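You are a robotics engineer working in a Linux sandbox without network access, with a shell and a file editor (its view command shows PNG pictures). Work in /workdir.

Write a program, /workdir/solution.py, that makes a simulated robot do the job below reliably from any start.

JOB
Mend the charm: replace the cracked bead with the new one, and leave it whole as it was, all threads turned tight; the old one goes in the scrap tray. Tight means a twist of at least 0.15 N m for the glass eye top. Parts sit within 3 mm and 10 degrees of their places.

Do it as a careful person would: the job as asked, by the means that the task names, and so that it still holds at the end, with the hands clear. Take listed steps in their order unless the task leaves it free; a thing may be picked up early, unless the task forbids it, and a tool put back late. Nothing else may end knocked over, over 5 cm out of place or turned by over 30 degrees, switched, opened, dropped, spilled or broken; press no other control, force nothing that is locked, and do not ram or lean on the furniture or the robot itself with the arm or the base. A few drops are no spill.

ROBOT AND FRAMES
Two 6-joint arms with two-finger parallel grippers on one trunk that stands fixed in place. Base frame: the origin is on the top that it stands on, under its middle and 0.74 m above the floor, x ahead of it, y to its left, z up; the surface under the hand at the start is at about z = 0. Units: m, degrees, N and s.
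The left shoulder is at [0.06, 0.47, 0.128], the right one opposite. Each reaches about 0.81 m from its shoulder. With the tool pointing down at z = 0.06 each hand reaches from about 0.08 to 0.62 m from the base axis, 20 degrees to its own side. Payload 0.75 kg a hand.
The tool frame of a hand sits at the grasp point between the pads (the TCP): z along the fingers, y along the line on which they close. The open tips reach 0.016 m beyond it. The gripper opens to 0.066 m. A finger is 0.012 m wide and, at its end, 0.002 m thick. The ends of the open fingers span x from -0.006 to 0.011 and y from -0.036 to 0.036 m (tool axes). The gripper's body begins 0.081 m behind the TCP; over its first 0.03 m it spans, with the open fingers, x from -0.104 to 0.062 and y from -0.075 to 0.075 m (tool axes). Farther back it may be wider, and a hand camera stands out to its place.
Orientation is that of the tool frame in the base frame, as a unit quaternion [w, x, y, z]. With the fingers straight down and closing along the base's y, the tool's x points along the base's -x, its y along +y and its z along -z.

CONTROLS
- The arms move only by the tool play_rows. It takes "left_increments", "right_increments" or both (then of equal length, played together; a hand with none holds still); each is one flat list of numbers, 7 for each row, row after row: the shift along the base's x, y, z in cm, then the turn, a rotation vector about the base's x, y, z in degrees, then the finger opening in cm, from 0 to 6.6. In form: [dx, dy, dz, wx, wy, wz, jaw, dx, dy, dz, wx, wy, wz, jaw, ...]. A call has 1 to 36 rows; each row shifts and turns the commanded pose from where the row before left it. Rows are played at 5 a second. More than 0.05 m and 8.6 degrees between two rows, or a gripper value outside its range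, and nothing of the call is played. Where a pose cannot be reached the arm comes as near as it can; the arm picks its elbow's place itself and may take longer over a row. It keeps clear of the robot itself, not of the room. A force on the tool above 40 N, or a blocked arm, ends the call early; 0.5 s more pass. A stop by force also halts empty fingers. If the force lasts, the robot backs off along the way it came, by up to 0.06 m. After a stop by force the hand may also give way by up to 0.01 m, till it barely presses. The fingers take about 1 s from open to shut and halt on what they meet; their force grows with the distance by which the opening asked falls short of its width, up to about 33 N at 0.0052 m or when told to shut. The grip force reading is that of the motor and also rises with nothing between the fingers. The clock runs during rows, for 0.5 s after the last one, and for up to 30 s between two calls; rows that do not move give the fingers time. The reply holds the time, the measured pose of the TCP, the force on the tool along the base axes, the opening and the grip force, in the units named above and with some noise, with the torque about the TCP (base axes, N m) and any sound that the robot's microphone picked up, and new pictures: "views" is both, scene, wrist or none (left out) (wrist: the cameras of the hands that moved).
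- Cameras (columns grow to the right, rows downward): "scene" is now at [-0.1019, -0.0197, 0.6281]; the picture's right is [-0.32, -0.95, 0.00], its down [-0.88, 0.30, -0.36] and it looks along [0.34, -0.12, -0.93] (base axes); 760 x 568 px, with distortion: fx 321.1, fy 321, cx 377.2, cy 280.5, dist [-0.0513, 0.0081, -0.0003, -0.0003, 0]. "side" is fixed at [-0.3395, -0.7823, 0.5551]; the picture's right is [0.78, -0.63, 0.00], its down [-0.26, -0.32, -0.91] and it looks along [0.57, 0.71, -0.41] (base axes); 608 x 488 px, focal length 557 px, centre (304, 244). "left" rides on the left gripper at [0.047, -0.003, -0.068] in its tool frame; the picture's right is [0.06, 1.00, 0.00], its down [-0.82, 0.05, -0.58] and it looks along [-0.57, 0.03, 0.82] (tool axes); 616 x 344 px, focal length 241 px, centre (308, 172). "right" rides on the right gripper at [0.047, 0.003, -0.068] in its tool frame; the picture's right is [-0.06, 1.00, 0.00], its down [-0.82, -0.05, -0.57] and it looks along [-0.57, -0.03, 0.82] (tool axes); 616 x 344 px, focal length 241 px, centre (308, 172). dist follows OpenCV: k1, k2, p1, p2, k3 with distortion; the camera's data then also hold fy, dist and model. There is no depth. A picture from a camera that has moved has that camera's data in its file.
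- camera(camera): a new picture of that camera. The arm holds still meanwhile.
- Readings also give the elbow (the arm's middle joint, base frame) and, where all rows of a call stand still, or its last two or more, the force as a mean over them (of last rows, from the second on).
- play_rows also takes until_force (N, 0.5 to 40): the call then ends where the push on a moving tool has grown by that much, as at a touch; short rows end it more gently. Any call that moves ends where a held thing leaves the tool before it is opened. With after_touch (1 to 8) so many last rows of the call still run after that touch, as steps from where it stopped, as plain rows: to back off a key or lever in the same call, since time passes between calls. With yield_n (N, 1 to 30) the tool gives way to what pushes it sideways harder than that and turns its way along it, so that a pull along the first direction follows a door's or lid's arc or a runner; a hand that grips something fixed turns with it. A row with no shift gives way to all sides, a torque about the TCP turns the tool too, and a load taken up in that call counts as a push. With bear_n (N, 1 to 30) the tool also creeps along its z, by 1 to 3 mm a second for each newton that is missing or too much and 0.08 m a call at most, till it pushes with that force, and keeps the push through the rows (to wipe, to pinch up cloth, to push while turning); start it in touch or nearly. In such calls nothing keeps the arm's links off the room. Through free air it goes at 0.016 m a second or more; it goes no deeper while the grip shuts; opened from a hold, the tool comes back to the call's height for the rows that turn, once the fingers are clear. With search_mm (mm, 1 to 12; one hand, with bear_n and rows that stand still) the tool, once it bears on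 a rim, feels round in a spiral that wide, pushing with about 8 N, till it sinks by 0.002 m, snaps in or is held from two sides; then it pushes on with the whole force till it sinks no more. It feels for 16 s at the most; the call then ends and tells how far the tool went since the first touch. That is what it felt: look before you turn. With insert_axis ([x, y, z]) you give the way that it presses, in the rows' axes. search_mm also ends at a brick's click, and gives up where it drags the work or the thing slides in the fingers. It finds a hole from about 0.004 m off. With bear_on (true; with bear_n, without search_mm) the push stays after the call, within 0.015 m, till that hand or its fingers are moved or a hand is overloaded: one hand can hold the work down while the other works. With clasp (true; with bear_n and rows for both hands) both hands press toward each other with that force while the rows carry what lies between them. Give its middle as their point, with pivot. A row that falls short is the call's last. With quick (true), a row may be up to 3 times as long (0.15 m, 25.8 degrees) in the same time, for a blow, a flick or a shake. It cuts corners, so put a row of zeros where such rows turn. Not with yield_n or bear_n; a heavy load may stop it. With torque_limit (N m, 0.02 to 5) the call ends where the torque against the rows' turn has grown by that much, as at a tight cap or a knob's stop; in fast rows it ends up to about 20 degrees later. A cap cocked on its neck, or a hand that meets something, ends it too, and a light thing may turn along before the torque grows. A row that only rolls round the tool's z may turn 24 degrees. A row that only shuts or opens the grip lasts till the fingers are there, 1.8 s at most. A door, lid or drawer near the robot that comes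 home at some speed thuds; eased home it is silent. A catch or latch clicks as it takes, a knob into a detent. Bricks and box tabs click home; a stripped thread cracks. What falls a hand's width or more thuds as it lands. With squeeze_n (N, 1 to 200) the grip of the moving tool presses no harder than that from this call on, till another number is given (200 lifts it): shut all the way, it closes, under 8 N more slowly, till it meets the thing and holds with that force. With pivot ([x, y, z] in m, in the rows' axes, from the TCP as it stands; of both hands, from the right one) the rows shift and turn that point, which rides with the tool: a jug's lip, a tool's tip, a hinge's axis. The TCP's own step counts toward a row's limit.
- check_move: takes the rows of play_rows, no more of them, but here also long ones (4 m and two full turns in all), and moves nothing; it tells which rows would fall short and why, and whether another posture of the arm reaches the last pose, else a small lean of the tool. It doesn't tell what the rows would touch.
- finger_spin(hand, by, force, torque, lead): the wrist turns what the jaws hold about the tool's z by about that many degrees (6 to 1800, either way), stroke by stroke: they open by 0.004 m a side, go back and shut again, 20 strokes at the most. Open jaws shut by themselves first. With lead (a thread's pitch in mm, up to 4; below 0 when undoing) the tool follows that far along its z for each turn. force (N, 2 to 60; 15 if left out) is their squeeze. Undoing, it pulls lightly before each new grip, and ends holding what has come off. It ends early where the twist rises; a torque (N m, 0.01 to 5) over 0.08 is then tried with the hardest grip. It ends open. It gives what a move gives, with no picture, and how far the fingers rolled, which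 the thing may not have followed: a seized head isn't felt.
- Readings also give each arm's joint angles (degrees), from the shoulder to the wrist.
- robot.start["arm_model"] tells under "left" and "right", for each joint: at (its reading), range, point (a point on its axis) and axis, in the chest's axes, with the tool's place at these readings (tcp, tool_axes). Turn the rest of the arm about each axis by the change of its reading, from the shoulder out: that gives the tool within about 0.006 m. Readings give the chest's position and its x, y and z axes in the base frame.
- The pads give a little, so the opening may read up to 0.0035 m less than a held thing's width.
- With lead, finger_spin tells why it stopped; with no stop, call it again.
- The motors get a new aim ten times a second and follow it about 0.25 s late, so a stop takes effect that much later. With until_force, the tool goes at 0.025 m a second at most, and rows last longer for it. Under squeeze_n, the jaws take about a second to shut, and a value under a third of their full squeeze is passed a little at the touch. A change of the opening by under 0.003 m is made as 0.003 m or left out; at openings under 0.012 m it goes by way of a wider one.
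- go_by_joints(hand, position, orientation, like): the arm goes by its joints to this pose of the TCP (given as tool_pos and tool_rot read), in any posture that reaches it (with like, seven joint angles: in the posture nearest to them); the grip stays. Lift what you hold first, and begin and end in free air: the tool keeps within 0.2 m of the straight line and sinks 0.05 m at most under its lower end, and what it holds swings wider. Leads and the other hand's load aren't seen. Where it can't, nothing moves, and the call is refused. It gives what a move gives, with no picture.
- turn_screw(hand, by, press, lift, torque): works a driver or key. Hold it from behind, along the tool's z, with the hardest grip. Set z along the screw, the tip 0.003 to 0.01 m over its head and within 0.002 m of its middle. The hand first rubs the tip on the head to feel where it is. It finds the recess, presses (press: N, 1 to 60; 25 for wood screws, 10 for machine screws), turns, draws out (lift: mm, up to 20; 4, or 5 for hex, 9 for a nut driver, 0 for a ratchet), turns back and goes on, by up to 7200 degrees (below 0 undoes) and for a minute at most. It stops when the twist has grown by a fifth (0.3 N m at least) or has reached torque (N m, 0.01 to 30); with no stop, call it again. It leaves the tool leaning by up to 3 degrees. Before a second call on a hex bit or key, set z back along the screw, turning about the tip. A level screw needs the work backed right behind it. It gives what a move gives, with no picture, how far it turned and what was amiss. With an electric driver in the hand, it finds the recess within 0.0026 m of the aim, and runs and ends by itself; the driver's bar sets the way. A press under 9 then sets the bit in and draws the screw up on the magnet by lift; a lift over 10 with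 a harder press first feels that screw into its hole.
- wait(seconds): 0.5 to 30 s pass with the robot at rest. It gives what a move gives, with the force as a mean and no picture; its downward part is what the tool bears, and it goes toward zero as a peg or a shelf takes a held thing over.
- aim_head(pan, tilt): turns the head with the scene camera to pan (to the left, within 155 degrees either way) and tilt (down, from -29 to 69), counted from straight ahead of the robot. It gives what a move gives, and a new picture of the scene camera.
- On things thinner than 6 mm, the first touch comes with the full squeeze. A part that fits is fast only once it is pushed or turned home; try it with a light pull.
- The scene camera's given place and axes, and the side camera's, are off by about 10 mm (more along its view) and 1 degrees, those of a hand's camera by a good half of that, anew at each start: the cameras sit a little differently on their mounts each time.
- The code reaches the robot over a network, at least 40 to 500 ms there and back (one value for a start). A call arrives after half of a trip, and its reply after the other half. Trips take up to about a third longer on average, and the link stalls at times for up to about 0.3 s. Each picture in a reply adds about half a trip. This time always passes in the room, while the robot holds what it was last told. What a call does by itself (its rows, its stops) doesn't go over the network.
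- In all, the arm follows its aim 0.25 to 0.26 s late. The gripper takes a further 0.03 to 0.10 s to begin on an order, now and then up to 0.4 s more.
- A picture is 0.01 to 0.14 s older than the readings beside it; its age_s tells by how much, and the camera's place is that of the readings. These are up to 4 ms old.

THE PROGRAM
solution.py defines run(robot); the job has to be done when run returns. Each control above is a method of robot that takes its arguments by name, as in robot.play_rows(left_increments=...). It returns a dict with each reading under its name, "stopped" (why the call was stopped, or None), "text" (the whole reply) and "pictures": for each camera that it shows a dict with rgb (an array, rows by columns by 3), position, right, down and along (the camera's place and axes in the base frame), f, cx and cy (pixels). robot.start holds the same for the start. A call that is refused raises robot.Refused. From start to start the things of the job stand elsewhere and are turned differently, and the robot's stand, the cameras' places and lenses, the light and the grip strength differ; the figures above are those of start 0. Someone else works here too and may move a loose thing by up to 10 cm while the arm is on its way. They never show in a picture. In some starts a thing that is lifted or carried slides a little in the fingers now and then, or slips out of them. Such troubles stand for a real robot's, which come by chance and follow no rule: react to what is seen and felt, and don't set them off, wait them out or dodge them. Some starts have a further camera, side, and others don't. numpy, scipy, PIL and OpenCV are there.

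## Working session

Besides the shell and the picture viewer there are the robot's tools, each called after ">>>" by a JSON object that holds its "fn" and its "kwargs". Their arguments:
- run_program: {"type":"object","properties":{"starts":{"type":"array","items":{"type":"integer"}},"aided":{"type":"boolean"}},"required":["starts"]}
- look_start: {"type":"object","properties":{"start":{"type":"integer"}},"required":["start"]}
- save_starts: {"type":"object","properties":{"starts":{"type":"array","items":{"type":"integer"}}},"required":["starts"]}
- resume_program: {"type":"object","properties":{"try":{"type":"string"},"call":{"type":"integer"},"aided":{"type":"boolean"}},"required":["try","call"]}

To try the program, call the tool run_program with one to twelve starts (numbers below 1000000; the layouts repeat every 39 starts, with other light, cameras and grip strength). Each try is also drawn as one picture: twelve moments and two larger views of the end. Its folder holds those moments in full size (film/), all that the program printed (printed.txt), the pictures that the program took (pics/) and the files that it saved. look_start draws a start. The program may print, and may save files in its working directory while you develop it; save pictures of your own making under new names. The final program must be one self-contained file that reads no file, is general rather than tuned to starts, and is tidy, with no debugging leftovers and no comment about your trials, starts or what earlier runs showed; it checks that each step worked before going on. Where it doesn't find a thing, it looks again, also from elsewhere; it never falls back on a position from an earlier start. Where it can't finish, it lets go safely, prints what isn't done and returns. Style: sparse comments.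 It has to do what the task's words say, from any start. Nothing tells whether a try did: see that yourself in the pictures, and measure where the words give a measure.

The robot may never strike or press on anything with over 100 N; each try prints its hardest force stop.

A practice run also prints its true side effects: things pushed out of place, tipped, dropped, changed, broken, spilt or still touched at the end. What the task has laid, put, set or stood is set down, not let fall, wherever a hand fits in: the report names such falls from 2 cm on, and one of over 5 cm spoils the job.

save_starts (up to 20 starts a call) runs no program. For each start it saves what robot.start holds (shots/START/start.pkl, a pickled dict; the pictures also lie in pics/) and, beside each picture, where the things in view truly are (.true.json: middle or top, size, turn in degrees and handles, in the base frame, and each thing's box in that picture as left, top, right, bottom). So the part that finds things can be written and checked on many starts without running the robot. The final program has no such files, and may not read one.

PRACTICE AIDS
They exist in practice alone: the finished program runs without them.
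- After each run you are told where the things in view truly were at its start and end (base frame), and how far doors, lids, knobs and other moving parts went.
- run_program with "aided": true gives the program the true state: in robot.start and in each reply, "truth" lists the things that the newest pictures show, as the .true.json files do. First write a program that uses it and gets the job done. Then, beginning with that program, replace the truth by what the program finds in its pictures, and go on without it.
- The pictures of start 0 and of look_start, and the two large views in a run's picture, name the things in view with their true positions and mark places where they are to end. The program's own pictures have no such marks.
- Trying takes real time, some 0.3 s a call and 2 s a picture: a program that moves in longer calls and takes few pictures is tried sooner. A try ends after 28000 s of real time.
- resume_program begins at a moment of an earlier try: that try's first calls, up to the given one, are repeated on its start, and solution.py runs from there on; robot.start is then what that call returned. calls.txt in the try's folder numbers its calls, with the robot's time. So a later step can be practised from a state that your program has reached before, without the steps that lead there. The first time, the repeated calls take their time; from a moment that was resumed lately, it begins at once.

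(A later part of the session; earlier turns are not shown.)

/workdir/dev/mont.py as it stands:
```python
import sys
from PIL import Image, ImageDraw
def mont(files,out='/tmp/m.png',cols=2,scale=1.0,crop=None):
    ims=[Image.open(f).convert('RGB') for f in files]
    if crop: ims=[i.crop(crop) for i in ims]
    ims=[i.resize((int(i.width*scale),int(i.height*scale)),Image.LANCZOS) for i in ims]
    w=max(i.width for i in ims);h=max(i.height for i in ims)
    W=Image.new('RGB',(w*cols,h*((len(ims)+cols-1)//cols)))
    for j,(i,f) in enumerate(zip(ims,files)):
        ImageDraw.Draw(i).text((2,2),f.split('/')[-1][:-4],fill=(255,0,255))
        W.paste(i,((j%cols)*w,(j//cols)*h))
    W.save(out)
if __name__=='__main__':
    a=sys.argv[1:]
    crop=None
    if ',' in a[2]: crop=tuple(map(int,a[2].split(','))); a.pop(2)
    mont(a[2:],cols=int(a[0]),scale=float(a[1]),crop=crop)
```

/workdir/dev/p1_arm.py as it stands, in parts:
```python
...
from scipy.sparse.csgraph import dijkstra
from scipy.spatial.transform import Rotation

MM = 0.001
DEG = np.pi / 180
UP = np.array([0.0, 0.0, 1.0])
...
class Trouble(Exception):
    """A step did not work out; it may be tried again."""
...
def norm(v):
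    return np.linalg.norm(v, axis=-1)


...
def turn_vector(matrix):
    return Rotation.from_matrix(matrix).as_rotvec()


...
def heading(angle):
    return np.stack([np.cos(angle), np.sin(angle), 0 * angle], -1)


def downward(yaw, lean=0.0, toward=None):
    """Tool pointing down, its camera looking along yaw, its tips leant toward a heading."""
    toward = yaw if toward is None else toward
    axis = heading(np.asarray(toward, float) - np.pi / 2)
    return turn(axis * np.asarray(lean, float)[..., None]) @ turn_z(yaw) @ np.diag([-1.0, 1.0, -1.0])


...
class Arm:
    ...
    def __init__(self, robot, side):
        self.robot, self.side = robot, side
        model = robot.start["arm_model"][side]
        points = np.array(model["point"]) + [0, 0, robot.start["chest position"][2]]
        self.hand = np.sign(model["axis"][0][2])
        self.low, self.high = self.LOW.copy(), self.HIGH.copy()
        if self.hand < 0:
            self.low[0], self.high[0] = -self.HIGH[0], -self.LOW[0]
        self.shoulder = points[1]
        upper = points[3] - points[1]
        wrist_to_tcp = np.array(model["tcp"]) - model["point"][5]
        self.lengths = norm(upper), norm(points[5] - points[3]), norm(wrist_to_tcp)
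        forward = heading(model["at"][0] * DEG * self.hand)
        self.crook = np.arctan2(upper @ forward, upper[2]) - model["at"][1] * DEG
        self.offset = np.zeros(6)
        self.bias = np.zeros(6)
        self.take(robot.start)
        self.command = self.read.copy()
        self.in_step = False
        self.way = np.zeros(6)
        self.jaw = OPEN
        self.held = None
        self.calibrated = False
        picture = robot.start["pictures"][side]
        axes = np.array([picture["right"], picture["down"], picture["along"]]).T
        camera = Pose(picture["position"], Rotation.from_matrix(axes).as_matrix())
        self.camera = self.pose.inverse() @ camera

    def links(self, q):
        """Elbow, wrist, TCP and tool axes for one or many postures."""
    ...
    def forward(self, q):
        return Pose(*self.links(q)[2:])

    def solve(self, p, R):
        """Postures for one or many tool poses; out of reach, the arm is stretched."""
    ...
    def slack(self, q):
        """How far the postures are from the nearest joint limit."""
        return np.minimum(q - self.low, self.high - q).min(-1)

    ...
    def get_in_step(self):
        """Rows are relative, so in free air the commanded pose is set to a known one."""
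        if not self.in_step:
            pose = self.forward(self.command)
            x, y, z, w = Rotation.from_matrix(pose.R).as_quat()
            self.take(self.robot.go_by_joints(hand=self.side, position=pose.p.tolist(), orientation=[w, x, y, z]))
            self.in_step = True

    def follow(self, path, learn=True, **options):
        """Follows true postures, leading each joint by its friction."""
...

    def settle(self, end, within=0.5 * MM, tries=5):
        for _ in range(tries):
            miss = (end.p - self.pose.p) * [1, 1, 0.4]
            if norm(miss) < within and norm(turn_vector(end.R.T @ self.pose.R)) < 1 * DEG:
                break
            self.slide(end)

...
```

>>> {"fn": "run_program", "kwargs": {"starts": [13,5,2], "aided": true}}

```text
start 13: the program ran to its end; ended at 232 s after 178 calls; force stops 0; side effects: wj charm eye is still touched; picture: runs/010_start13/film.png
truly, at the start (base frame, m): charm foot middle [0.147, -0.022, 0.074], turned -65.0 degrees; amethyst bead middle [0.147, -0.022, 0.044], turned -65.0 degrees; brass spacer middle [0.147, -0.022, 0.065], turned -65.0 degrees; new bead middle [0.145, -0.184, 0.027], turned -151.0 degrees; white spacer middle [0.147, -0.022, 0.106], turned -65.0 degrees; carnelian bead middle [0.147, -0.022, 0.125], turned -65.0 degrees; glass eye top middle [0.147, -0.022, 0.167], turned -65.0 degrees; cracked bead middle [0.147, -0.022, 0.085], turned -65.0 degrees; scrap tray top [0.155, 0.198, 0.004], turned -74.0 degrees; leaflet middle [0.384, 0.015, 0.133], turned -85.0 degrees; scrap tray middle [0.155, 0.198, 0.013], turned -74.0 degrees; bead peg board middle [0.145, -0.21, 0.011], turned -83.0 degrees
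truly, at the end (base frame, m): charm foot middle [0.147, -0.02, 0.074], turned -61.0 degrees; amethyst bead middle [0.147, -0.02, 0.044], turned -61.0 degrees; brass spacer middle [0.147, -0.02, 0.065], turned -61.0 degrees; new bead middle [0.145, -0.184, 0.027], turned -151.0 degrees; white spacer middle [0.147, -0.02, 0.106], turned -61.0 degrees; carnelian bead middle [0.147, -0.02, 0.125], turned -61.0 degrees; glass eye top middle [0.133, -0.09, 0.175], turned 169.0 degrees; cracked bead middle [0.147, -0.02, 0.086], turned -61.0 degrees; scrap tray top [0.155, 0.198, 0.004], turned -74.0 degrees; bead peg board middle [0.145, -0.21, 0.011], turned -83.0 degrees; leaflet middle [0.384, 0.015, 0.133], turned -85.0 degrees; scrap tray middle [0.155, 0.198, 0.013], turned -74.0 degrees; sealed bead pot middle [0.51, 0.45, 0.039], turned -90.0 degrees
 1.81] 0.95 top [153.81 -23.34 178.46] 78.0 0.87
8 rise 1.6 truth ([0.146, -0.024, 0.17], -102.0, 0) ([0.146, -0.024, 0.074], -61.0, 0) real 186 139.6
   miss [-0.38 -0.11  0.66] [-0.17  0.06 -0.13]
   F [ 1.1 -1.5 12.8] [-0.2 -0.3 15.3] T [-0.48  0.18 -0.02] moved [-1.2   0.19  0.17] op 0.0427 None []
charm [152.62 -23.36   1.73] 0.93 top [153.76 -23.26 178.81] -102.3 0.9
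9 rise 2.1 truth ([0.146, -0.024, 0.171], 78.0, 0) ([0.146, -0.024, 0.074], -61.0, 0) real 204 150.1
   miss [-0.53  0.16  1.38] [-0.4   0.08 -0.23]
   F [-1.2 -3.2 12.5] [ 1.  -1.6 17.6] T [-0.34  0.14 -0.06] moved [-0.4  -0.52 -0.25] op 0.0427 None []
   lift [0.145, -0.027, 0.076] ([0.145, -0.026, 0.174], -103.0, 0) [-0.4 -5.  -7.7]
charm [152.31 -20.93   1.62] 0.93 top [153.45 -20.8  179.13] 77.5 0.87
10 rise 2.5 truth ([0.146, -0.022, 0.171], -102.0, 0) ([0.146, -0.022, 0.074], -61.0, 0) real 228 163.4
   miss [ 1.2   1.02 -0.38] [-0.41  0.08 -0.71]
   F [ 0.4 -4.2 14.4] [-0.5 -2.2 15.7] T [ 0.36  0.03 -0.03] moved [-0.52  0.03  0.16] op 0.0427 None []
charm [152.14 -20.96   1.57] 0.95 top [153.4  -20.68 179.54] -102.2 0.88
11 rise 3.0 truth ([0.146, -0.022, 0.172], 78.0, 0) ([0.146, -0.022, 0.074], -61.0, 0) real 249 178.1
   miss [0.45 0.65 1.86] [ 0.07  0.26 -0.62]
   F [-1.5  2.  15. ] [ 0.4 -0.3 17.3] T [-0.09 -0.04 -0.04] moved [0.52 1.07 0.26] op 0.0427 None []
   lift [0.146, -0.024, 0.078] ([0.146, -0.023, 0.176], -102.0, 0) [-0.2 -4.  -7.1]
charm [153.78 -19.26   1.56] 0.94 top [154.87 -18.71 179.89] 77.8 0.88
12 rise 3.3 truth ([0.147, -0.02, 0.172], -102.0, 0) ([0.147, -0.02, 0.074], -61.0, 0) real 274 195.0
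   miss [ 0.71  0.45 -0.38] [-0.52  0.09 -0.08]
   F [-0.4 -0.8 13.4] [-1.3 -2.6 14.3] T [-0.05  0.   -0.05] moved [ 0.7  -0.12 -0.33] op 0.0427 None []
charm [153.84 -18.91   1.66] 0.93 top [155.01 -18.49 180.1 ] -102.5 0.89
13 rise 3.4 truth ([0.147, -0.019, 0.172], 78.0, 0) ([0.147, -0.02, 0.074], -61.0, 0) real 293 207.8
   miss [-0.03 -1.38 -0.4 ] [ 0.06  0.15 -0.75]
   F [ 0.7  2.6 15.2] [-1.1 -0.5 16.9] T [-0.28  0.13 -0.12] moved [-0.58 -0.41 -0.32] op 0.0427 None []
   lift [0.147, -0.02, 0.074] ([0.147, -0.021, 0.175], -102.0, 1) [-0.2 -0.2 -3.4]
    truth ([0.147, -0.022, 0.195], -102.0, 1) ([0.147, -0.02, 0.074], -61.0, 0)
    truth ([0.147, -0.022, 0.196], 169.0, 1) ([0.147, -0.02, 0.074], -61.0, 0)
    truth ([0.139, -0.048, 0.196], 169.0, 1) ([0.147, -0.02, 0.074], -61.0, 0)
    truth ([0.133, -0.09, 0.175], 169.0, 0) ([0.147, -0.02, 0.074], -61.0, 0)

start 5: the program ran to its end; ended at 207 s after 129 calls; force stops 0; side effects: wj charm eye is still touched; picture: runs/010_start5/film.png
truly, at the start (base frame, m): charm foot middle [0.154, -0.002, 0.074], turned -90.0 degrees; amethyst bead middle [0.154, -0.002, 0.044], turned -90.0 degrees; brass spacer middle [0.154, -0.002, 0.065], turned -90.0 degrees; new bead middle [0.19, -0.098, 0.015], turned 134.0 degrees; white spacer middle [0.154, -0.002, 0.106], turned -90.0 degrees; carnelian bead middle [0.154, -0.002, 0.125], turned -90.0 degrees; glass eye top middle [0.154, -0.002, 0.167], turned -90.0 degrees; cracked bead middle [0.154, -0.002, 0.085], turned -90.0 degrees; scrap tray top [0.132, 0.188, 0.004], turned -63.0 degrees; scrap tray middle [0.132, 0.188, 0.013], turned -63.0 degrees; sealed bead pot middle [0.5, -0.54, 0.039], turned -90.0 degrees; sealed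 bead pot middle [0.52, -0.45, 0.039], turned -90.0 degrees; leaflet middle [0.431, -0.108, 0.133], turned -78.0 degrees; sealed bead pot middle [0.51, 0.45, 0.039], turned -90.0 degrees
truly, at the end (base frame, m): charm foot middle [0.137, -0.077, 0.075], turned -172.0 degrees; amethyst bead middle [0.137, -0.077, 0.045], turned -172.0 degrees; brass spacer middle [0.137, -0.077, 0.067], turned -172.0 degrees; new bead middle [0.193, -0.101, 0.015], turned 139.0 degrees; white spacer middle [0.137, -0.078, 0.108], turned -172.0 degrees; carnelian bead middle [0.137, -0.078, 0.127], turned -172.0 degrees; glass eye top middle [0.137, -0.078, 0.173], turned 169.0 degrees; cracked bead middle [0.137, -0.077, 0.087], turned -172.0 degrees; scrap tray top [0.132, 0.188, 0.004], turned -63.0 degrees; bead peg board middle [0.047, -0.171, 0.011], turned -79.0 degrees; leaflet middle [0.431, -0.108, 0.133], turned -78.0 degrees; scrap tray middle [0.132, 0.188, 0.013], turned -63.0 degrees; sealed bead pot middle [0.51, 0.45, 0.039], turned -90.0 degrees
 1.82  3.43] [ 0.28  0.5  -4.22]
   F [ 1.   4.5 14.4] [-0.8  1.2 15.5] T [ 0.31 -0.11 -0.02] moved [-1.78  0.43 -0.09] op 0.0427 None []
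charm [153.28  -8.16   1.94] 0.89 top [153.63  -8.27 176.77] 78.5 0.95
4 rise -0.2 truth ([0.152, -0.006, 0.169], -101.0, 0) ([0.152, -0.006, 0.074], -83.0, 0) real 124 103.0
   miss [-1.12  1.41  0.61] [ 0.41 -0.09 -0.13]
   F [-0.4  0.4 14.9] [ 0.6  0.9 15.9] T [-0.33  0.16 -0.03] moved [-0.39 -0.27 -0.8 ] op 0.0427 None []
charm [153.31  -8.27   1.91] 0.91 top [153.85  -8.08 177.16] -101.2 0.95
5 rise 0.2 truth ([0.152, -0.006, 0.169], 79.0, 0) ([0.152, -0.006, 0.074], -83.0, 0) real 148 117.9
   miss [0.   2.18 1.57] [-0.2  -0.36 -0.06]
   F [ 1.4  5.9 16.8] [ 0.6  6.1 15. ] T [ 0.42 -0.13 -0.02] moved [-1.17  0.55 -0.24] op 0.0427 None []
charm [152.73  -8.61   2.02] 0.91 top [153.4   -8.35 177.64] 78.7 0.93
6 rise 0.6 truth ([0.151, -0.006, 0.17], -101.0, 0) ([0.151, -0.006, 0.074], -83.0, 0) real 172 134.8
   miss [-0.28  2.5   0.11] [ 0.57  0.24 -0.47]
   F [-0.3  2.3 14.3] [ 0.6  1.7 15.8] T [ 0.    0.03 -0.05] moved [0.41 0.11 0.54] op 0.0426 None []
charm [153.22  -8.62   2.05] 0.92 top [153.77  -8.5  178.1 ] -101.2 0.91
7 rise 1.1 truth ([0.151, -0.007, 0.17], 79.0, 0) ([0.151, -0.007, 0.074], -83.0, 0) real 194 148.6
   miss [ 0.3   0.96 -0.56] [ 0.2   0.06 -0.25]
   F [-0.4 -0.1 13.4] [ 0.9  3.5 18.6] T [-0.35  0.26 -0.01] moved [-0.29 -0.78 -0.65] op 0.0426 None []
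charm [153.04  -8.94   1.88] 0.91 top [153.48  -8.56 178.44] 78.5 0.91
8 rise 1.6 truth ([0.151, -0.007, 0.171], -101.0, 0) ([0.151, -0.007, 0.074], -83.0, 0) real 216 165.6
   miss [ 1.7   1.39 -0.74] [ 0.4  -0.08 -0.43]
   F [ 0.4  1.  14.4] [ 0.8  0.1 15.3] T [ 0.35 -0.17 -0.02] moved [-0.48 -0.37  0.18] op 0.0426 None []
charm [152.55  -8.63   1.76] 0.93 top [152.78  -8.61 178.66] -101.8 0.91
9 rise 1.9 truth ([0.151, -0.007, 0.171], 79.0, 0) ([0.151, -0.007, 0.074], -82.0, 0) real 237 181.3
   miss [ 1.3   1.02 -1.78] [-0.05 -0.03 -1.01]
   F [ 0.5 -1.4 16.9] [-1.1 -0.2 18.1] T [-0.48  0.23 -0.01] moved [-0.79  0.33  0.21] op 0.0427 None []
   lift [0.151, -0.009, 0.074] ([0.151, -0.009, 0.172], -101.0, 0) [-0.6 -1.3 -6.8]
    truth ([0.151, -0.009, 0.189], -101.0, 1) ([0.151, -0.01, 0.091], -82.0, 1)
    truth ([0.151, -0.008, 0.191], 169.0, 0) ([0.152, -0.008, 0.093], -172.0, 0)
    truth ([0.145, -0.038, 0.191], 169.0, 0) ([0.145, -0.038, 0.093], -172.0, 0)
    truth ([0.137, -0.078, 0.173], 169.0, 0) ([0.137, -0.077, 0.075], -172.0, 0)

start 2: the program ran to its end; ended at 257 s after 180 calls; force stops 0; side effects: wj charm eye is still touched; picture: runs/010_start2/film.png
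truly, at the start (base frame, m): charm foot middle [0.195, 0.015, 0.074], turned -68.0 degrees; amethyst bead middle [0.195, 0.015, 0.044], turned -68.0 degrees; brass spacer middle [0.195, 0.015, 0.065], turned -68.0 degrees; new bead middle [-0.016, -0.124, 0.015], turned -46.0 degrees; white spacer middle [0.195, 0.015, 0.106], turned -68.0 degrees; carnelian bead middle [0.195, 0.015, 0.125], turned -68.0 degrees; glass eye top middle [0.195, 0.015, 0.167], turned -68.0 degrees; cracked bead middle [0.195, 0.015, 0.085], turned -68.0 degrees; scrap tray top [0.011, 0.16, 0.004], turned -80.0 degrees; leaflet middle [0.392, 0.151, 0.133], turned -87.0 degrees; bead peg board middle [0.08, -0.186, 0.011], turned -76.0 degrees; scrap tray middle [0.011, 0.16, 0.013], turned -80.0 degrees; sealed bead pot middle [0.46, 0.5, 0.039], turned -90.0 degrees
truly, at the end (base frame, m): charm foot middle [0.199, 0.014, 0.074], turned -62.0 degrees; amethyst bead middle [0.199, 0.014, 0.044], turned -62.0 degrees; brass spacer middle [0.199, 0.014, 0.065], turned -62.0 degrees; new bead middle [-0.016, -0.124, 0.015], turned -46.0 degrees; white spacer middle [0.199, 0.014, 0.106], turned -62.0 degrees; carnelian bead middle [0.199, 0.014, 0.125], turned -62.0 degrees; glass eye top middle [0.18, 0.083, 0.18], turned -165.0 degrees; cracked bead middle [0.199, 0.014, 0.086], turned -62.0 degrees; scrap tray top [0.011, 0.16, 0.004], turned -80.0 degrees; leaflet middle [0.392, 0.151, 0.133], turned -87.0 degrees; scrap tray middle [0.011, 0.16, 0.013], turned -80.0 degrees; sealed bead pot middle [0.45, -0.49, 0.039], turned -90.0 degrees; bead peg board middle [0.08, -0.186, 0.011], turned -76.0 degrees; sealed bead pot middle [0.47, -0.4, 0.039], turned -90.0 degrees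; sealed bead pot middle [0.46, -0.74, 0.039], turned -90.0 degrees
6 None []
charm [202.57  17.51   1.18] 0.98 top [201.93  17.88 177.84] 107.2 0.87
8 rise 1.7 truth ([0.195, 0.014, 0.171], -74.0, 0) ([0.195, 0.014, 0.074], -64.0, 0) real 201 158.6
   miss [ 1.29  1.15 -1.31] [ 0.24  0.36 -0.22]
   F [ 0.7 -3.7 17.7] [ 0.6 -0.4 15.8] T [-0.09 -0.16 -0.03] moved [ 0.91  0.27 -1.07] op 0.0426 None []
charm [202.36  17.6    1.47] 0.97 top [201.72  17.87 178.79] -72.7 0.95
9 rise 2.3 truth ([0.195, 0.015, 0.171], 106.0, 0) ([0.195, 0.015, 0.074], -64.0, 0) real 220 171.1
   miss [-0.13 -1.68  2.97] [-0.06 -0.03 -0.54]
   F [ 0.5  0.  14.3] [ 0.5  2.1 12.7] T [-0.55 -0.1  -0.02] moved [0.89 1.74 0.  ] op 0.0427 None []
   lift [0.193, 0.02, 0.077] ([0.194, 0.019, 0.175], -74.0, 1) [-0.6  4.8 -7.1]
charm [203.58  17.01   1.24] 0.94 top [202.82  17.18 178.86] 108.1 0.95
10 rise 2.6 truth ([0.196, 0.014, 0.171], -73.0, 0) ([0.196, 0.014, 0.074], -63.0, 0) real 248 189.1
   miss [-1.09 -0.13  0.88] [0.49 0.16 0.12]
   F [-0.5 -3.2 12.1] [ 0.5 -2.7 13.7] T [-0.14 -0.01 -0.04] moved [ 0.9   0.5  -0.04] op 0.0427 None []
charm [202.94  18.41   1.22] 0.93 top [202.45  18.53 179.29] -72.6 0.94
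11 rise 3.1 truth ([0.195, 0.015, 0.172], 106.0, 0) ([0.195, 0.015, 0.074], -63.0, 0) real 270 204.3
   miss [-0.87 -0.6   0.84] [-0.53  0.02 -0.5 ]
   F [ 1.9 -6.5 16.6] [ 2.3 -4.1 17.6] T [ 0.27  0.02 -0.03] moved [0.7  0.9  0.52] op 0.0427 None []
   lift [0.194, 0.019, 0.076] ([0.194, 0.018, 0.175], -74.0, 1) [-0.5  4.2 -7.6]
charm [205.76  15.86   1.21] 0.95 top [202.26  16.29 176.64] 103.4 0.52
12 rise 0.4 truth ([0.198, 0.013, 0.172], -73.0, 0) ([0.198, 0.013, 0.074], -63.0, 0) real 298 219.3
   miss [-2.15 -1.12 -3.18] [ 0.7   0.4  -4.69]
   F [ 1.2 -3.5 12.8] [ 1.8  1.9 13.3] T [-0.28 -0.06 -0.05] moved [ 5.28  0.97 -0.76] op 0.0419 None []
charm [206.19  17.02   1.41] 0.99 top [205.47  17.12 179.7 ] -68.3 0.9
13 rise 3.3 truth ([0.198, 0.014, 0.172], 111.0, 0) ([0.199, 0.014, 0.074], -62.0, 0) real 318 232.2
   miss [3.54 0.94 3.57] [-0.41  0.03  4.07]
   F [ 1.4 -4.6 15.1] [ 0.7 -1.7 12.5] T [-0.17 -0.05 -0.01] moved [0.4  0.12 0.82] op 0.0427 None []
   lift [0.199, 0.014, 0.074] ([0.198, 0.015, 0.179], -73.0, 0) [ 0.1  0.3 -0.6]
    truth ([0.198, 0.015, 0.2], -73.0, 0) ([0.199, 0.014, 0.074], -62.0, 0)
    truth ([0.199, 0.013, 0.198], -165.0, 0) ([0.199, 0.014, 0.074], -62.0, 0)
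    truth ([0.19, 0.044, 0.199], -165.0, 0) ([0.199, 0.014, 0.074], -62.0, 0)
    truth ([0.18, 0.083, 0.18], -165.0, 0) ([0.199, 0.014, 0.074], -62.0, 0)
```

```bash
cd /workdir; d=$(ls -d runs/*start13 | tail -1); tail -n +14 $d/printed.txt | cut -c1-170 | head -100
```

```text
charm [155.07 -20.62  -0.19] 0.86 top [154.68 -19.87 173.78] 113.1 0.9
charm [153.9  -21.59   1.5 ] 0.95 top [154.54 -20.7  175.35] 114.8 0.89
0 rise -1.1 truth ([0.147, -0.022, 0.167], -65.0, 0) ([0.147, -0.022, 0.074], -65.0, 0) real 25 37.4
   miss [-0.12 -2.02  0.35] [-0.05 -0.11  1.65]
   F [ 0.9  5.3 19.9] [-0.5  1.5 20.1] T [ 0.38 -0.11 -0.02] moved [-2.64  0.54 -0.27] op 0.0427 None []
charm [153.61 -21.35   1.78] 0.92 top [154.53 -21.04 175.69] -102.0 0.93
1 rise -1.1 truth ([0.147, -0.022, 0.168], 78.0, 0) ([0.147, -0.022, 0.074], -65.0, 0) real 47 51.8
   miss [-1.45  1.22  1.13] [ 0.31  0.24 -0.07]
   F [ 0.7 -1.8 14.3] [ 0.4 -0.5 16.8] T [-0.35  0.18 -0.04] moved [0.69 1.   1.13] op 0.0427 None []
charm [153.99 -20.35   1.58] 0.97 top [155.35 -20.14 175.94] 77.6 0.87
2 rise -0.6 truth ([0.148, -0.021, 0.168], -102.0, 0) ([0.148, -0.021, 0.074], -63.0, 0) real 68 64.7
   miss [ 1.71 -1.5  -0.46] [-0.61  0.33 -0.94]
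   F [ 1.4  4.4 16.4] [-0.7 -3.5 13. ] T [ 0.61 -0.06 -0.03] moved [-1.52 -1.38 -0.4 ] op 0.0427 None []
charm [153.38 -22.63   1.54] 0.92 top [154.74 -22.2  176.35] -102.0 0.84
3 rise -0.2 truth ([0.147, -0.023, 0.168], 78.0, 0) ([0.147, -0.023, 0.074], -63.0, 0) real 89 77.8
   miss [ 0.58 -0.26  0.29] [ 0.31  0.24 -0.79]
   F [ 0.6  4.6 15.6] [-0.3  1.  15.6] T [ 0.16 -0.18 -0.03] moved [-1.51 -0.19 -0.62] op 0.0427 None []
charm [152.96 -23.28   1.66] 0.92 top [154.2  -22.92 176.86] 77.6 0.87
4 rise 0.2 truth ([0.146, -0.024, 0.169], -102.0, 0) ([0.146, -0.024, 0.074], -62.0, 0) real 108 90.0
   miss [-1.52  0.56  0.44] [ 0.37 -0.34 -0.11]
   F [ 0.8  5.  14.9] [-0.3  1.1 13.9] T [ 0.22 -0.2  -0.03] moved [-0.49 -0.81 -0.24] op 0.0427 None []
charm [152.24 -24.22   1.55] 0.91 top [153.71 -24.01 177.11] -102.1 0.87
5 rise 0.6 truth ([0.146, -0.025, 0.169], 78.0, 0) ([0.146, -0.025, 0.074], -62.0, 0) real 128 101.3
   miss [-1.01  0.87 -0.31] [ 0.35 -0.56 -0.22]
   F [-0.4  0.6 15.2] [ 0.6  1.6 15.3] T [-0.36  0.19 -0.01] moved [-0.38  0.5   1.01] op 0.0427 None []
charm [152.51 -23.6    1.59] 0.91 top [153.72 -23.31 177.56] 76.7 0.89
6 rise 1.0 truth ([0.146, -0.024, 0.17], -103.0, 0) ([0.146, -0.024, 0.074], -61.0, 0) real 150 115.4
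   miss [-0.79  1.41  0.83] [-0.42 -0.14 -1.25]
   F [-0.8 -1.3 13.7] [ 0.2  1.8 16.8] T [ 0.1   0.02 -0.04] moved [-0.4   0.48  0.16] op 0.0427 None []
charm [152.77 -23.79   1.61] 0.93 top [153.81 -23.46 178.04] -102.0 0.88
7 rise 1.4 truth ([0.146, -0.024, 0.17], 78.0, 0) ([0.146, -0.024, 0.074], -61.0, 0) real 168 126.7
   miss [1.46 0.34 0.93] [ 0.31  0.36 -0.44]
   F [-1.4 -5.  15. ] [-0.1 -0.8 16.1] T [-0.26  0.14 -0.04] moved [-1.    0.61  0.21] op 0.0427 None []
charm [152.57 -23.73   1.81] 0.95 top [153.81 -23.34 178.46] 78.0 0.87
8 rise 1.6 truth ([0.146, -0.024, 0.17], -102.0, 0) ([0.146, -0.024, 0.074], -61.0, 0) real 186 139.6
   miss [-0.38 -0.11  0.66] [-0.17  0.06 -0.13]
   F [ 1.1 -1.5 12.8] [-0.2 -0.3 15.3] T [-0.48  0.18 -0.02] moved [-1.2   0.19  0.17] op 0.0427 None []
charm [152.62 -23.36   1.73] 0.93 top [153.76 -23.26 178.81] -102.3 0.9
9 rise 2.1 truth ([0.146, -0.024, 0.171], 78.0, 0) ([0.146, -0.024, 0.074], -61.0, 0) real 204 150.1
   miss [-0.53  0.16  1.38] [-0.4   0.08 -0.23]
   F [-1.2 -3.2 12.5] [ 1.  -1.6 17.6] T [-0.34  0.14 -0.06] moved [-0.4  -0.52 -0.25] op 0.0427 None []
   lift [0.145, -0.027, 0.076] ([0.145, -0.026, 0.174], -103.0, 0) [-0.4 -5.  -7.7]
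charm [152.31 -20.93   1.62] 0.93 top [153.45 -20.8  179.13] 77.5 0.87
10 rise 2.5 truth ([0.146, -0.022, 0.171], -102.0, 0) ([0.146, -0.022, 0.074], -61.0, 0) real 228 163.4
   miss [ 1.2   1.02 -0.38] [-0.41  0.08 -0.71]
   F [ 0.4 -4.2 14.4] [-0.5 -2.2 15.7] T [ 0.36  0.03 -0.03] moved [-0.52  0.03  0.16] op 0.0427 None []
charm [152.14 -20.96   1.57] 0.95 top [153.4  -20.68 179.54] -102.2 0.88
11 rise 3.0 truth ([0.146, -0.022, 0.172], 78.0, 0) ([0.146, -0.022, 0.074], -61.0, 0) real 249 178.1
   miss [0.45 0.65 1.86] [ 0.07  0.26 -0.62]
   F [-1.5  2.  15. ] [ 0.4 -0.3 17.3] T [-0.09 -0.04 -0.04] moved [0.52 1.07 0.26] op 0.0427 None []
   lift [0.146, -0.024, 0.078] ([0.146, -0.023, 0.176], -102.0, 0) [-0.2 -4.  -7.1]
charm [153.78 -19.26   1.56] 0.94 top [154.87 -18.71 179.89] 77.8 0.88
12 rise 3.3 truth ([0.147, -0.02, 0.172], -102.0, 0) ([0.147, -0.02, 0.074], -61.0, 0) real 274 195.0
   miss [ 0.71  0.45 -0.38] [-0.52  0.09 -0.08]
   F [-0.4 -0.8 13.4] [-1.3 -2.6 14.3] T [-0.05  0.   -0.05] moved [ 0.7  -0.12 -0.33] op 0.0427 None []
charm [153.84 -18.91   1.66] 0.93 top [155.01 -18.49 180.1 ] -102.5 0.89
13 rise 3.4 truth ([0.147, -0.019, 0.172], 78.0, 0) ([0.147, -0.02, 0.074], -61.0, 0) real 293 207.8
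   miss [-0.03 -1.38 -0.4 ] [ 0.06  0.15 -0.75]
   F [ 0.7  2.6 15.2] [-1.1 -0.5 16.9] T [-0.28  0.13 -0.12] moved [-0.58 -0.41 -0.32] op 0.0427 None []
   lift [0.147, -0.02, 0.074] ([0.147, -0.021, 0.175], -102.0, 1) [-0.2 -0.2 -3.4]
    truth ([0.147, -0.022, 0.195], -102.0, 1) ([0.147, -0.02, 0.074], -61.0, 0)
    truth ([0.147, -0.022, 0.196], 169.0, 1) ([0.147, -0.02, 0.074], -61.0, 0)
    truth ([0.139, -0.048, 0.196], 169.0, 1) ([0.147, -0.02, 0.074], -61.0, 0)
    truth ([0.133, -0.09, 0.175], 169.0, 0) ([0.147, -0.02, 0.074], -61.0, 0)
```

```bash
cd /workdir; ls runs/010_start13/pics | tail -12; rm -f /tmp/m.png; python3 dev/mont.py 2 1.3 $(ls runs/010_start13/pics/*right.png | tail -4) $(ls runs/010_start2/pics/*left.png | tail -2)
```

```text
188_right.json
188_right.png
200_right.json
200_right.png
203_right.json
203_right.png
205_right.json
205_right.png
207_right.json
207_right.png
209_right.json
209_right.png
```

View /tmp/m.png

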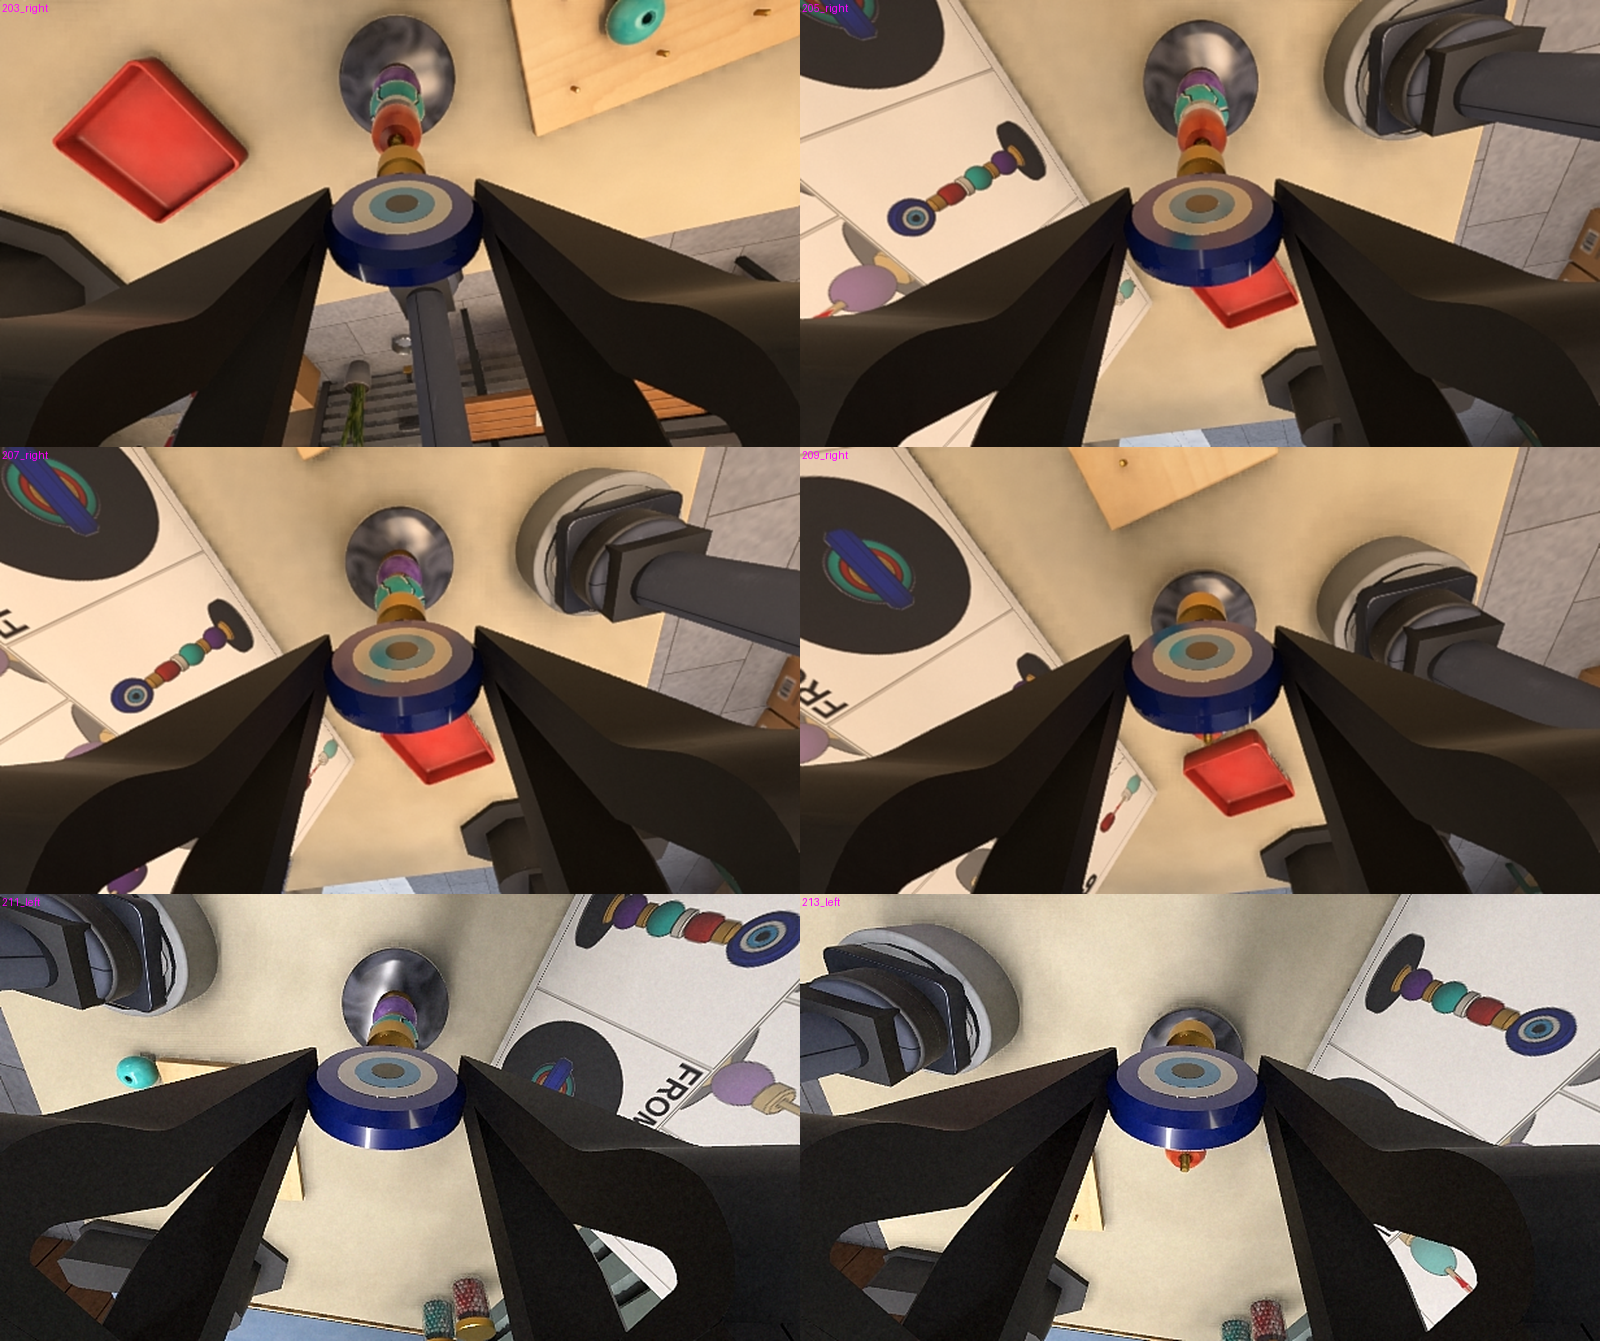

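```bash
cd /workdir; cat > dev/p3_room.py <<'E'


# ---------------------------------------------------------------- the room

def post(place, radius, height):
    ring = heading(np.arange(8) * 45 * DEG) * radius * 1.06 + place * [1, 1, 0]
    return np.vstack([ring, ring + height * UP])


def block(length, width, height):
    return np.array([[x * length / 2, y * width / 2, z * height] for x in (-1, 1) for y in (-1, 1) for z in (0, 1)])


TRAY = block(0.12, 0.10, 0.026)
BOARD = block(0.19, 0.124, 0.012)
LEAFLET = np.array([[x * 0.21, y, z] for x in (-1, 1) for y, z in ((-0.0965, 0), (0, 0.265), (0.0965, 0))])

# Balls (x, y, z, radius) that fill a finger, and the rest of the hand.
FINGER_BALLS = np.array([[4, 2, 11, 5], [3, 5, 0, 9], [2, 12, -20, 15], [0, 22, -50, 25]]) * MM
HAND_BALLS = np.array([[x, y, -109, 29] for x in (-22, 32) for y in (-50, 0, 50)]
                      + [[-78, 0, -107, 28], [52, 0, -76, 22], [0, 0, -150, 45], [0, 0, -200, 45]]) * MM


class Room:
    """The things to keep clear of, and ways between them."""

    def __init__(self, arms):
        self.solids = {"table": np.array([[0.0, 0.0, 1.0, 0.0]])}
        origin = np.zeros(3)
        self.put("mast foot", post(origin, 0.052, 0.09))
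        self.put("mast", np.vstack([post(origin, 0.03, 0) + end for end in ([0, 0, 0.07], [-0.17, 0, 0.62])]))
        for arm in arms:
            self.put(arm.side + " plate", post(arm.shoulder, 0.105, 0.02))
            self.put(arm.side + " shoulder", post(arm.shoulder, 0.075, 0.16))

    def put(self, name, points):
        self.solids[name] = np.unique(ConvexHull(points).equations.round(6), axis=0)

    def remove(self, name):
        self.solids.pop(name, None)

    def gap(self, points, skip=()):
        return np.min([(points @ planes[:, :3].T + planes[:, 3]).max(-1)
                       for name, planes in self.solids.items() if name not in skip], 0)

    def clearance(self, arm, q, skip=(), opening=None, load=True):
        """The least distance of hand, forearm and load from the room, for each posture."""
        finger = FINGER_BALLS + [0, (opening or arm.opening) / 2, 0, 0]
        balls = [HAND_BALLS, finger, finger * [1, -1, 1, 1]]
        if arm.held and load:
            balls += [np.r_[arm.hold(z * UP), arm.held.width / 2][None] for z in (0, 0.012 - arm.held.below)]
        balls = np.vstack(balls)
        elbow, wrist, tcp, R = arm.links(np.atleast_2d(q))
        hand = self.gap(tcp[:, None] + balls[:, :3] @ np.swapaxes(R, 1, 2), skip) - balls[:, 3]
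        forearm = self.gap(np.linspace(wrist, elbow, 5)[1:4], (arm.side + " shoulder", *skip)) - 0.04
        return np.minimum(hand.min(1), forearm.min(0))

    def route(self, arm, goal):
        """Postures to pass on the way to the goal."""
        nodes = [arm.q, goal]
        for q in nodes[:2]:
            pose = arm.forward(q)
            bearing, distance = arm.bearing(pose.p), arm.distance(pose.p)
            nodes += [arm.solve(pose.p + way * far, pose.R) for way in (UP, -pose.axis) for far in (0.03, 0.07, 0.14)]
            for radius, height in [(distance - 0.06, 0.2), (distance - 0.06, 0.28), (0.3, 0.2), (0.25, 0.33), (0.4, 0.33)]:
                place = arm.shoulder * [1, 1, 0] + max(radius, 0.22) * heading(bearing) + height * UP
                nodes.append(np.r_[arm.solve(place, downward(bearing))[:5], q[5]])
        nodes = np.array(nodes)
        gaps = self.clearance(arm, nodes)
        margin = min(0.02, gaps[0] - 0.002, gaps[1] - 0.002)
        usable = (gaps > margin) & (arm.slack(nodes) > 0)
        usable[:2] = True
        nodes = nodes[usable]
        costs = norm((nodes[:, None] - nodes) * [0.5, 0.5, 0.3, 0.2, 0.2, 0.02]) + 0.05
        checked = set()
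        while True:
            lengths, before = dijkstra(costs, indices=0, return_predecessors=True)
            if not np.isfinite(lengths[1]):
                raise Trouble("there is no free way")
            path = [1]
            while path[0]:
                path.insert(0, before[path[0]])
            legs = [leg for leg in zip(path, path[1:]) if leg not in checked]
            if not legs:
                return nodes[path[1:]]
            for a, b in legs:
                checked.add((a, b))
                way = np.linspace(nodes[a], nodes[b], 40)
                tcp = arm.links(way)[2]
                ends = [gaps[k] - 0.002 + 0.1 * norm(tcp - tcp[-k]) for k in (0, 1) if k in (a, b)]
                if np.any(self.clearance(arm, way) < np.min([np.full(40, 0.02), *ends], 0)):
                    costs[a, b] = 0

    def travel(self, arm, goal):
        for q in self.route(arm, arm.solve(goal.p, goal.R)):
            if not arm.sweep(q):
                raise Trouble("the arm was stopped on its way")
            arm.get_in_step()
E
python3 - <<'E'
s=open('/workdir/dev/p1_arm.py').read()
s=s.replace("from scipy.spatial.transform","from scipy.spatial import ConvexHull\nfrom scipy.spatial.transform")
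s=s.replace('''    def settle(self''','''    def sweep(self, q):
        """Moves all joints evenly to a posture."""
        _, _, p, R = self.links(np.linspace(self.q, q, 21))
        turns = norm(turn_vector(R[1:] @ np.swapaxes(R[:-1], 1, 2)))
        count = int(20 * max(norm(np.diff(p, axis=0)).max() / 0.03, turns.max() / (6.5 * DEG))) + 1
        return self.follow(np.linspace(self.q, q, count + 1)[1:])

    def settle(self''')
s=s.replace('''        self.held = None
        self.calibrated = False
''','''        self.held = self.hold = None
''')
open('/workdir/dev/p1_arm.py','w').write(s)
E
python3 - <<'E'
import pickle,numpy as np
for i in range(39):
    s=pickle.load(open(f'/workdir/shots/{i}/start.pkl','rb'))
    print(i,np.round(s['left_tool_pos'],2),np.round(s['right_tool_pos'],2),s['head pan, tilt'],end=' | ' if i%2==0 else '\n')
import json
print()
S=set()
for i in range(39):
    for c in ('scene','side'):
        for t in json.load(open(f'/workdir/shots/{i}/pics/000_{c}.true.json'))['things']:
            if 'centre' in t: S.add((t['name'],tuple(t['size'])))
print(sorted(S))
E
```

```text
0 [0.3  0.29 0.31] [ 0.3  -0.47  0.32] [-18.8, 68.8] | 1 [0.27 0.09 0.3 ] [ 0.3  -0.19  0.3 ] [-9.8, 64.6]
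2 [0.28 0.22 0.3 ] [ 0.28 -0.06  0.3 ] [6.3, 69.1] | 3 [0.27 0.1  0.3 ] [ 0.27 -0.11  0.3 ] [-2.5, 64.0]
4 [0.32 0.46 0.31] [ 0.3  -0.47  0.32] [17.1, 68.8] | 5 [0.3  0.19 0.3 ] [ 0.3  -0.47  0.32] [20.6, 57.1]
6 [0.27 0.1  0.3 ] [ 0.26 -0.13  0.3 ] [-14.1, 56.2] | 7 [0.27 0.11 0.3 ] [ 0.27 -0.11  0.3 ] [-10.4, 62.5]
8 [0.3  0.47 0.32] [ 0.35 -0.44  0.3 ] [-23.7, 63.5] | 9 [0.29 0.2  0.3 ] [ 0.28 -0.06  0.3 ] [-3.7, 68.8]
10 [0.28 0.21 0.3 ] [ 0.28 -0.07  0.3 ] [-13.6, 68.8] | 11 [0.28 0.08 0.3 ] [ 0.3  -0.18  0.3 ] [-16.9, 68.8]
12 [0.31 0.28 0.31] [ 0.3  -0.47  0.32] [-19.9, 68.8] | 13 [0.27 0.11 0.3 ] [ 0.28 -0.09  0.3 ] [-5.2, 61.4]
14 [0.27 0.11 0.3 ] [ 0.25 -0.14  0.33] [-23.1, 68.8] | 15 [0.29 0.2  0.3 ] [ 0.3  -0.47  0.32] [19.8, 63.7]
16 [0.28 0.21 0.3 ] [ 0.3  -0.47  0.32] [36.0, 67.8] | 17 [0.26 0.41 0.31] [ 0.3  -0.47  0.32] [38.8, 67.5]
18 [0.27 0.11 0.3 ] [ 0.26 -0.12  0.3 ] [21.7, 64.4] | 19 [0.29 0.3  0.35] [ 0.3  -0.47  0.32] [9.2, 61.5]
20 [0.26 0.13 0.3 ] [ 0.31 -0.17  0.33] [-5.7, 58.8] | 21 [0.33 0.5  0.31] [ 0.3  -0.47  0.32] [-0.8, 63.9]
22 [0.3  0.18 0.3 ] [ 0.28 -0.07  0.3 ] [2.5, 68.7] | 23 [0.28 0.22 0.3 ] [ 0.28 -0.06  0.3 ] [8.8, 63.6]
24 [0.3  0.47 0.32] [ 0.29 -0.3   0.35] [1.0, 68.3] | 25 [0.31 0.17 0.3 ] [ 0.26 -0.12  0.3 ] [15.3, 70.2]
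26 [0.27 0.11 0.3 ] [ 0.27 -0.11  0.3 ] [16.1, 67.8] | 27 [0.26 0.13 0.3 ] [ 0.28 -0.08  0.3 ] [-2.2, 62.3]
28 [0.27 0.09 0.3 ] [ 0.26 -0.13  0.3 ] [6.0, 65.9] | 29 [0.3  0.19 0.3 ] [ 0.27 -0.09  0.3 ] [-15.8, 64.5]
30 [0.3  0.18 0.3 ] [ 0.28 -0.09  0.3 ] [25.4, 61.2] | 31 [0.4  0.47 0.3 ] [ 0.37 -0.35  0.3 ] [-36.0, 68.8]
32 [0.28 0.32 0.37] [ 0.3  -0.47  0.32] [1.0, 68.8] | 33 [0.25 0.14 0.3 ] [ 0.28 -0.06  0.3 ] [-24.1, 66.2]
34 [0.29 0.21 0.3 ] [ 0.28 -0.06  0.3 ] [1.2, 61.4] | 35 [0.4  0.47 0.3 ] [ 0.26 -0.39  0.31] [-5.9, 68.8]
36 [0.3  0.47 0.32] [ 0.28 -0.21  0.3 ] [-16.9, 68.1] | 37 [0.27 0.11 0.33] [ 0.3  -0.18  0.3 ] [-15.6, 68.8]
38 [0.28 0.21 0.3 ] [ 0.28 -0.06  0.3 ] [28.2, 68.7] | 
[('amethyst bead', (0.034, 0.034, 0.031)), ('bead peg board', (0.19, 0.124, 0.021)), ('brass spacer', (0.022, 0.022, 0.012)), ('carnelian bead', (0.024, 0.024, 0.026)), ('charm foot', (0.09, 0.09, 0.147)), ('cracked bead', (0.032, 0.032, 0.029)), ('glass eye top', (0.044, 0.018, 0.059)), ('leaflet', (0.42, 0.193, 0.265)), ('new bead', (0.032, 0.032, 0.029)), ('scrap tray', (0.12, 0.1, 0.026)), ('sealed bead pot', (0.062, 0.062, 0.078)), ('white spacer', (0.024, 0.024, 0.012))]
```

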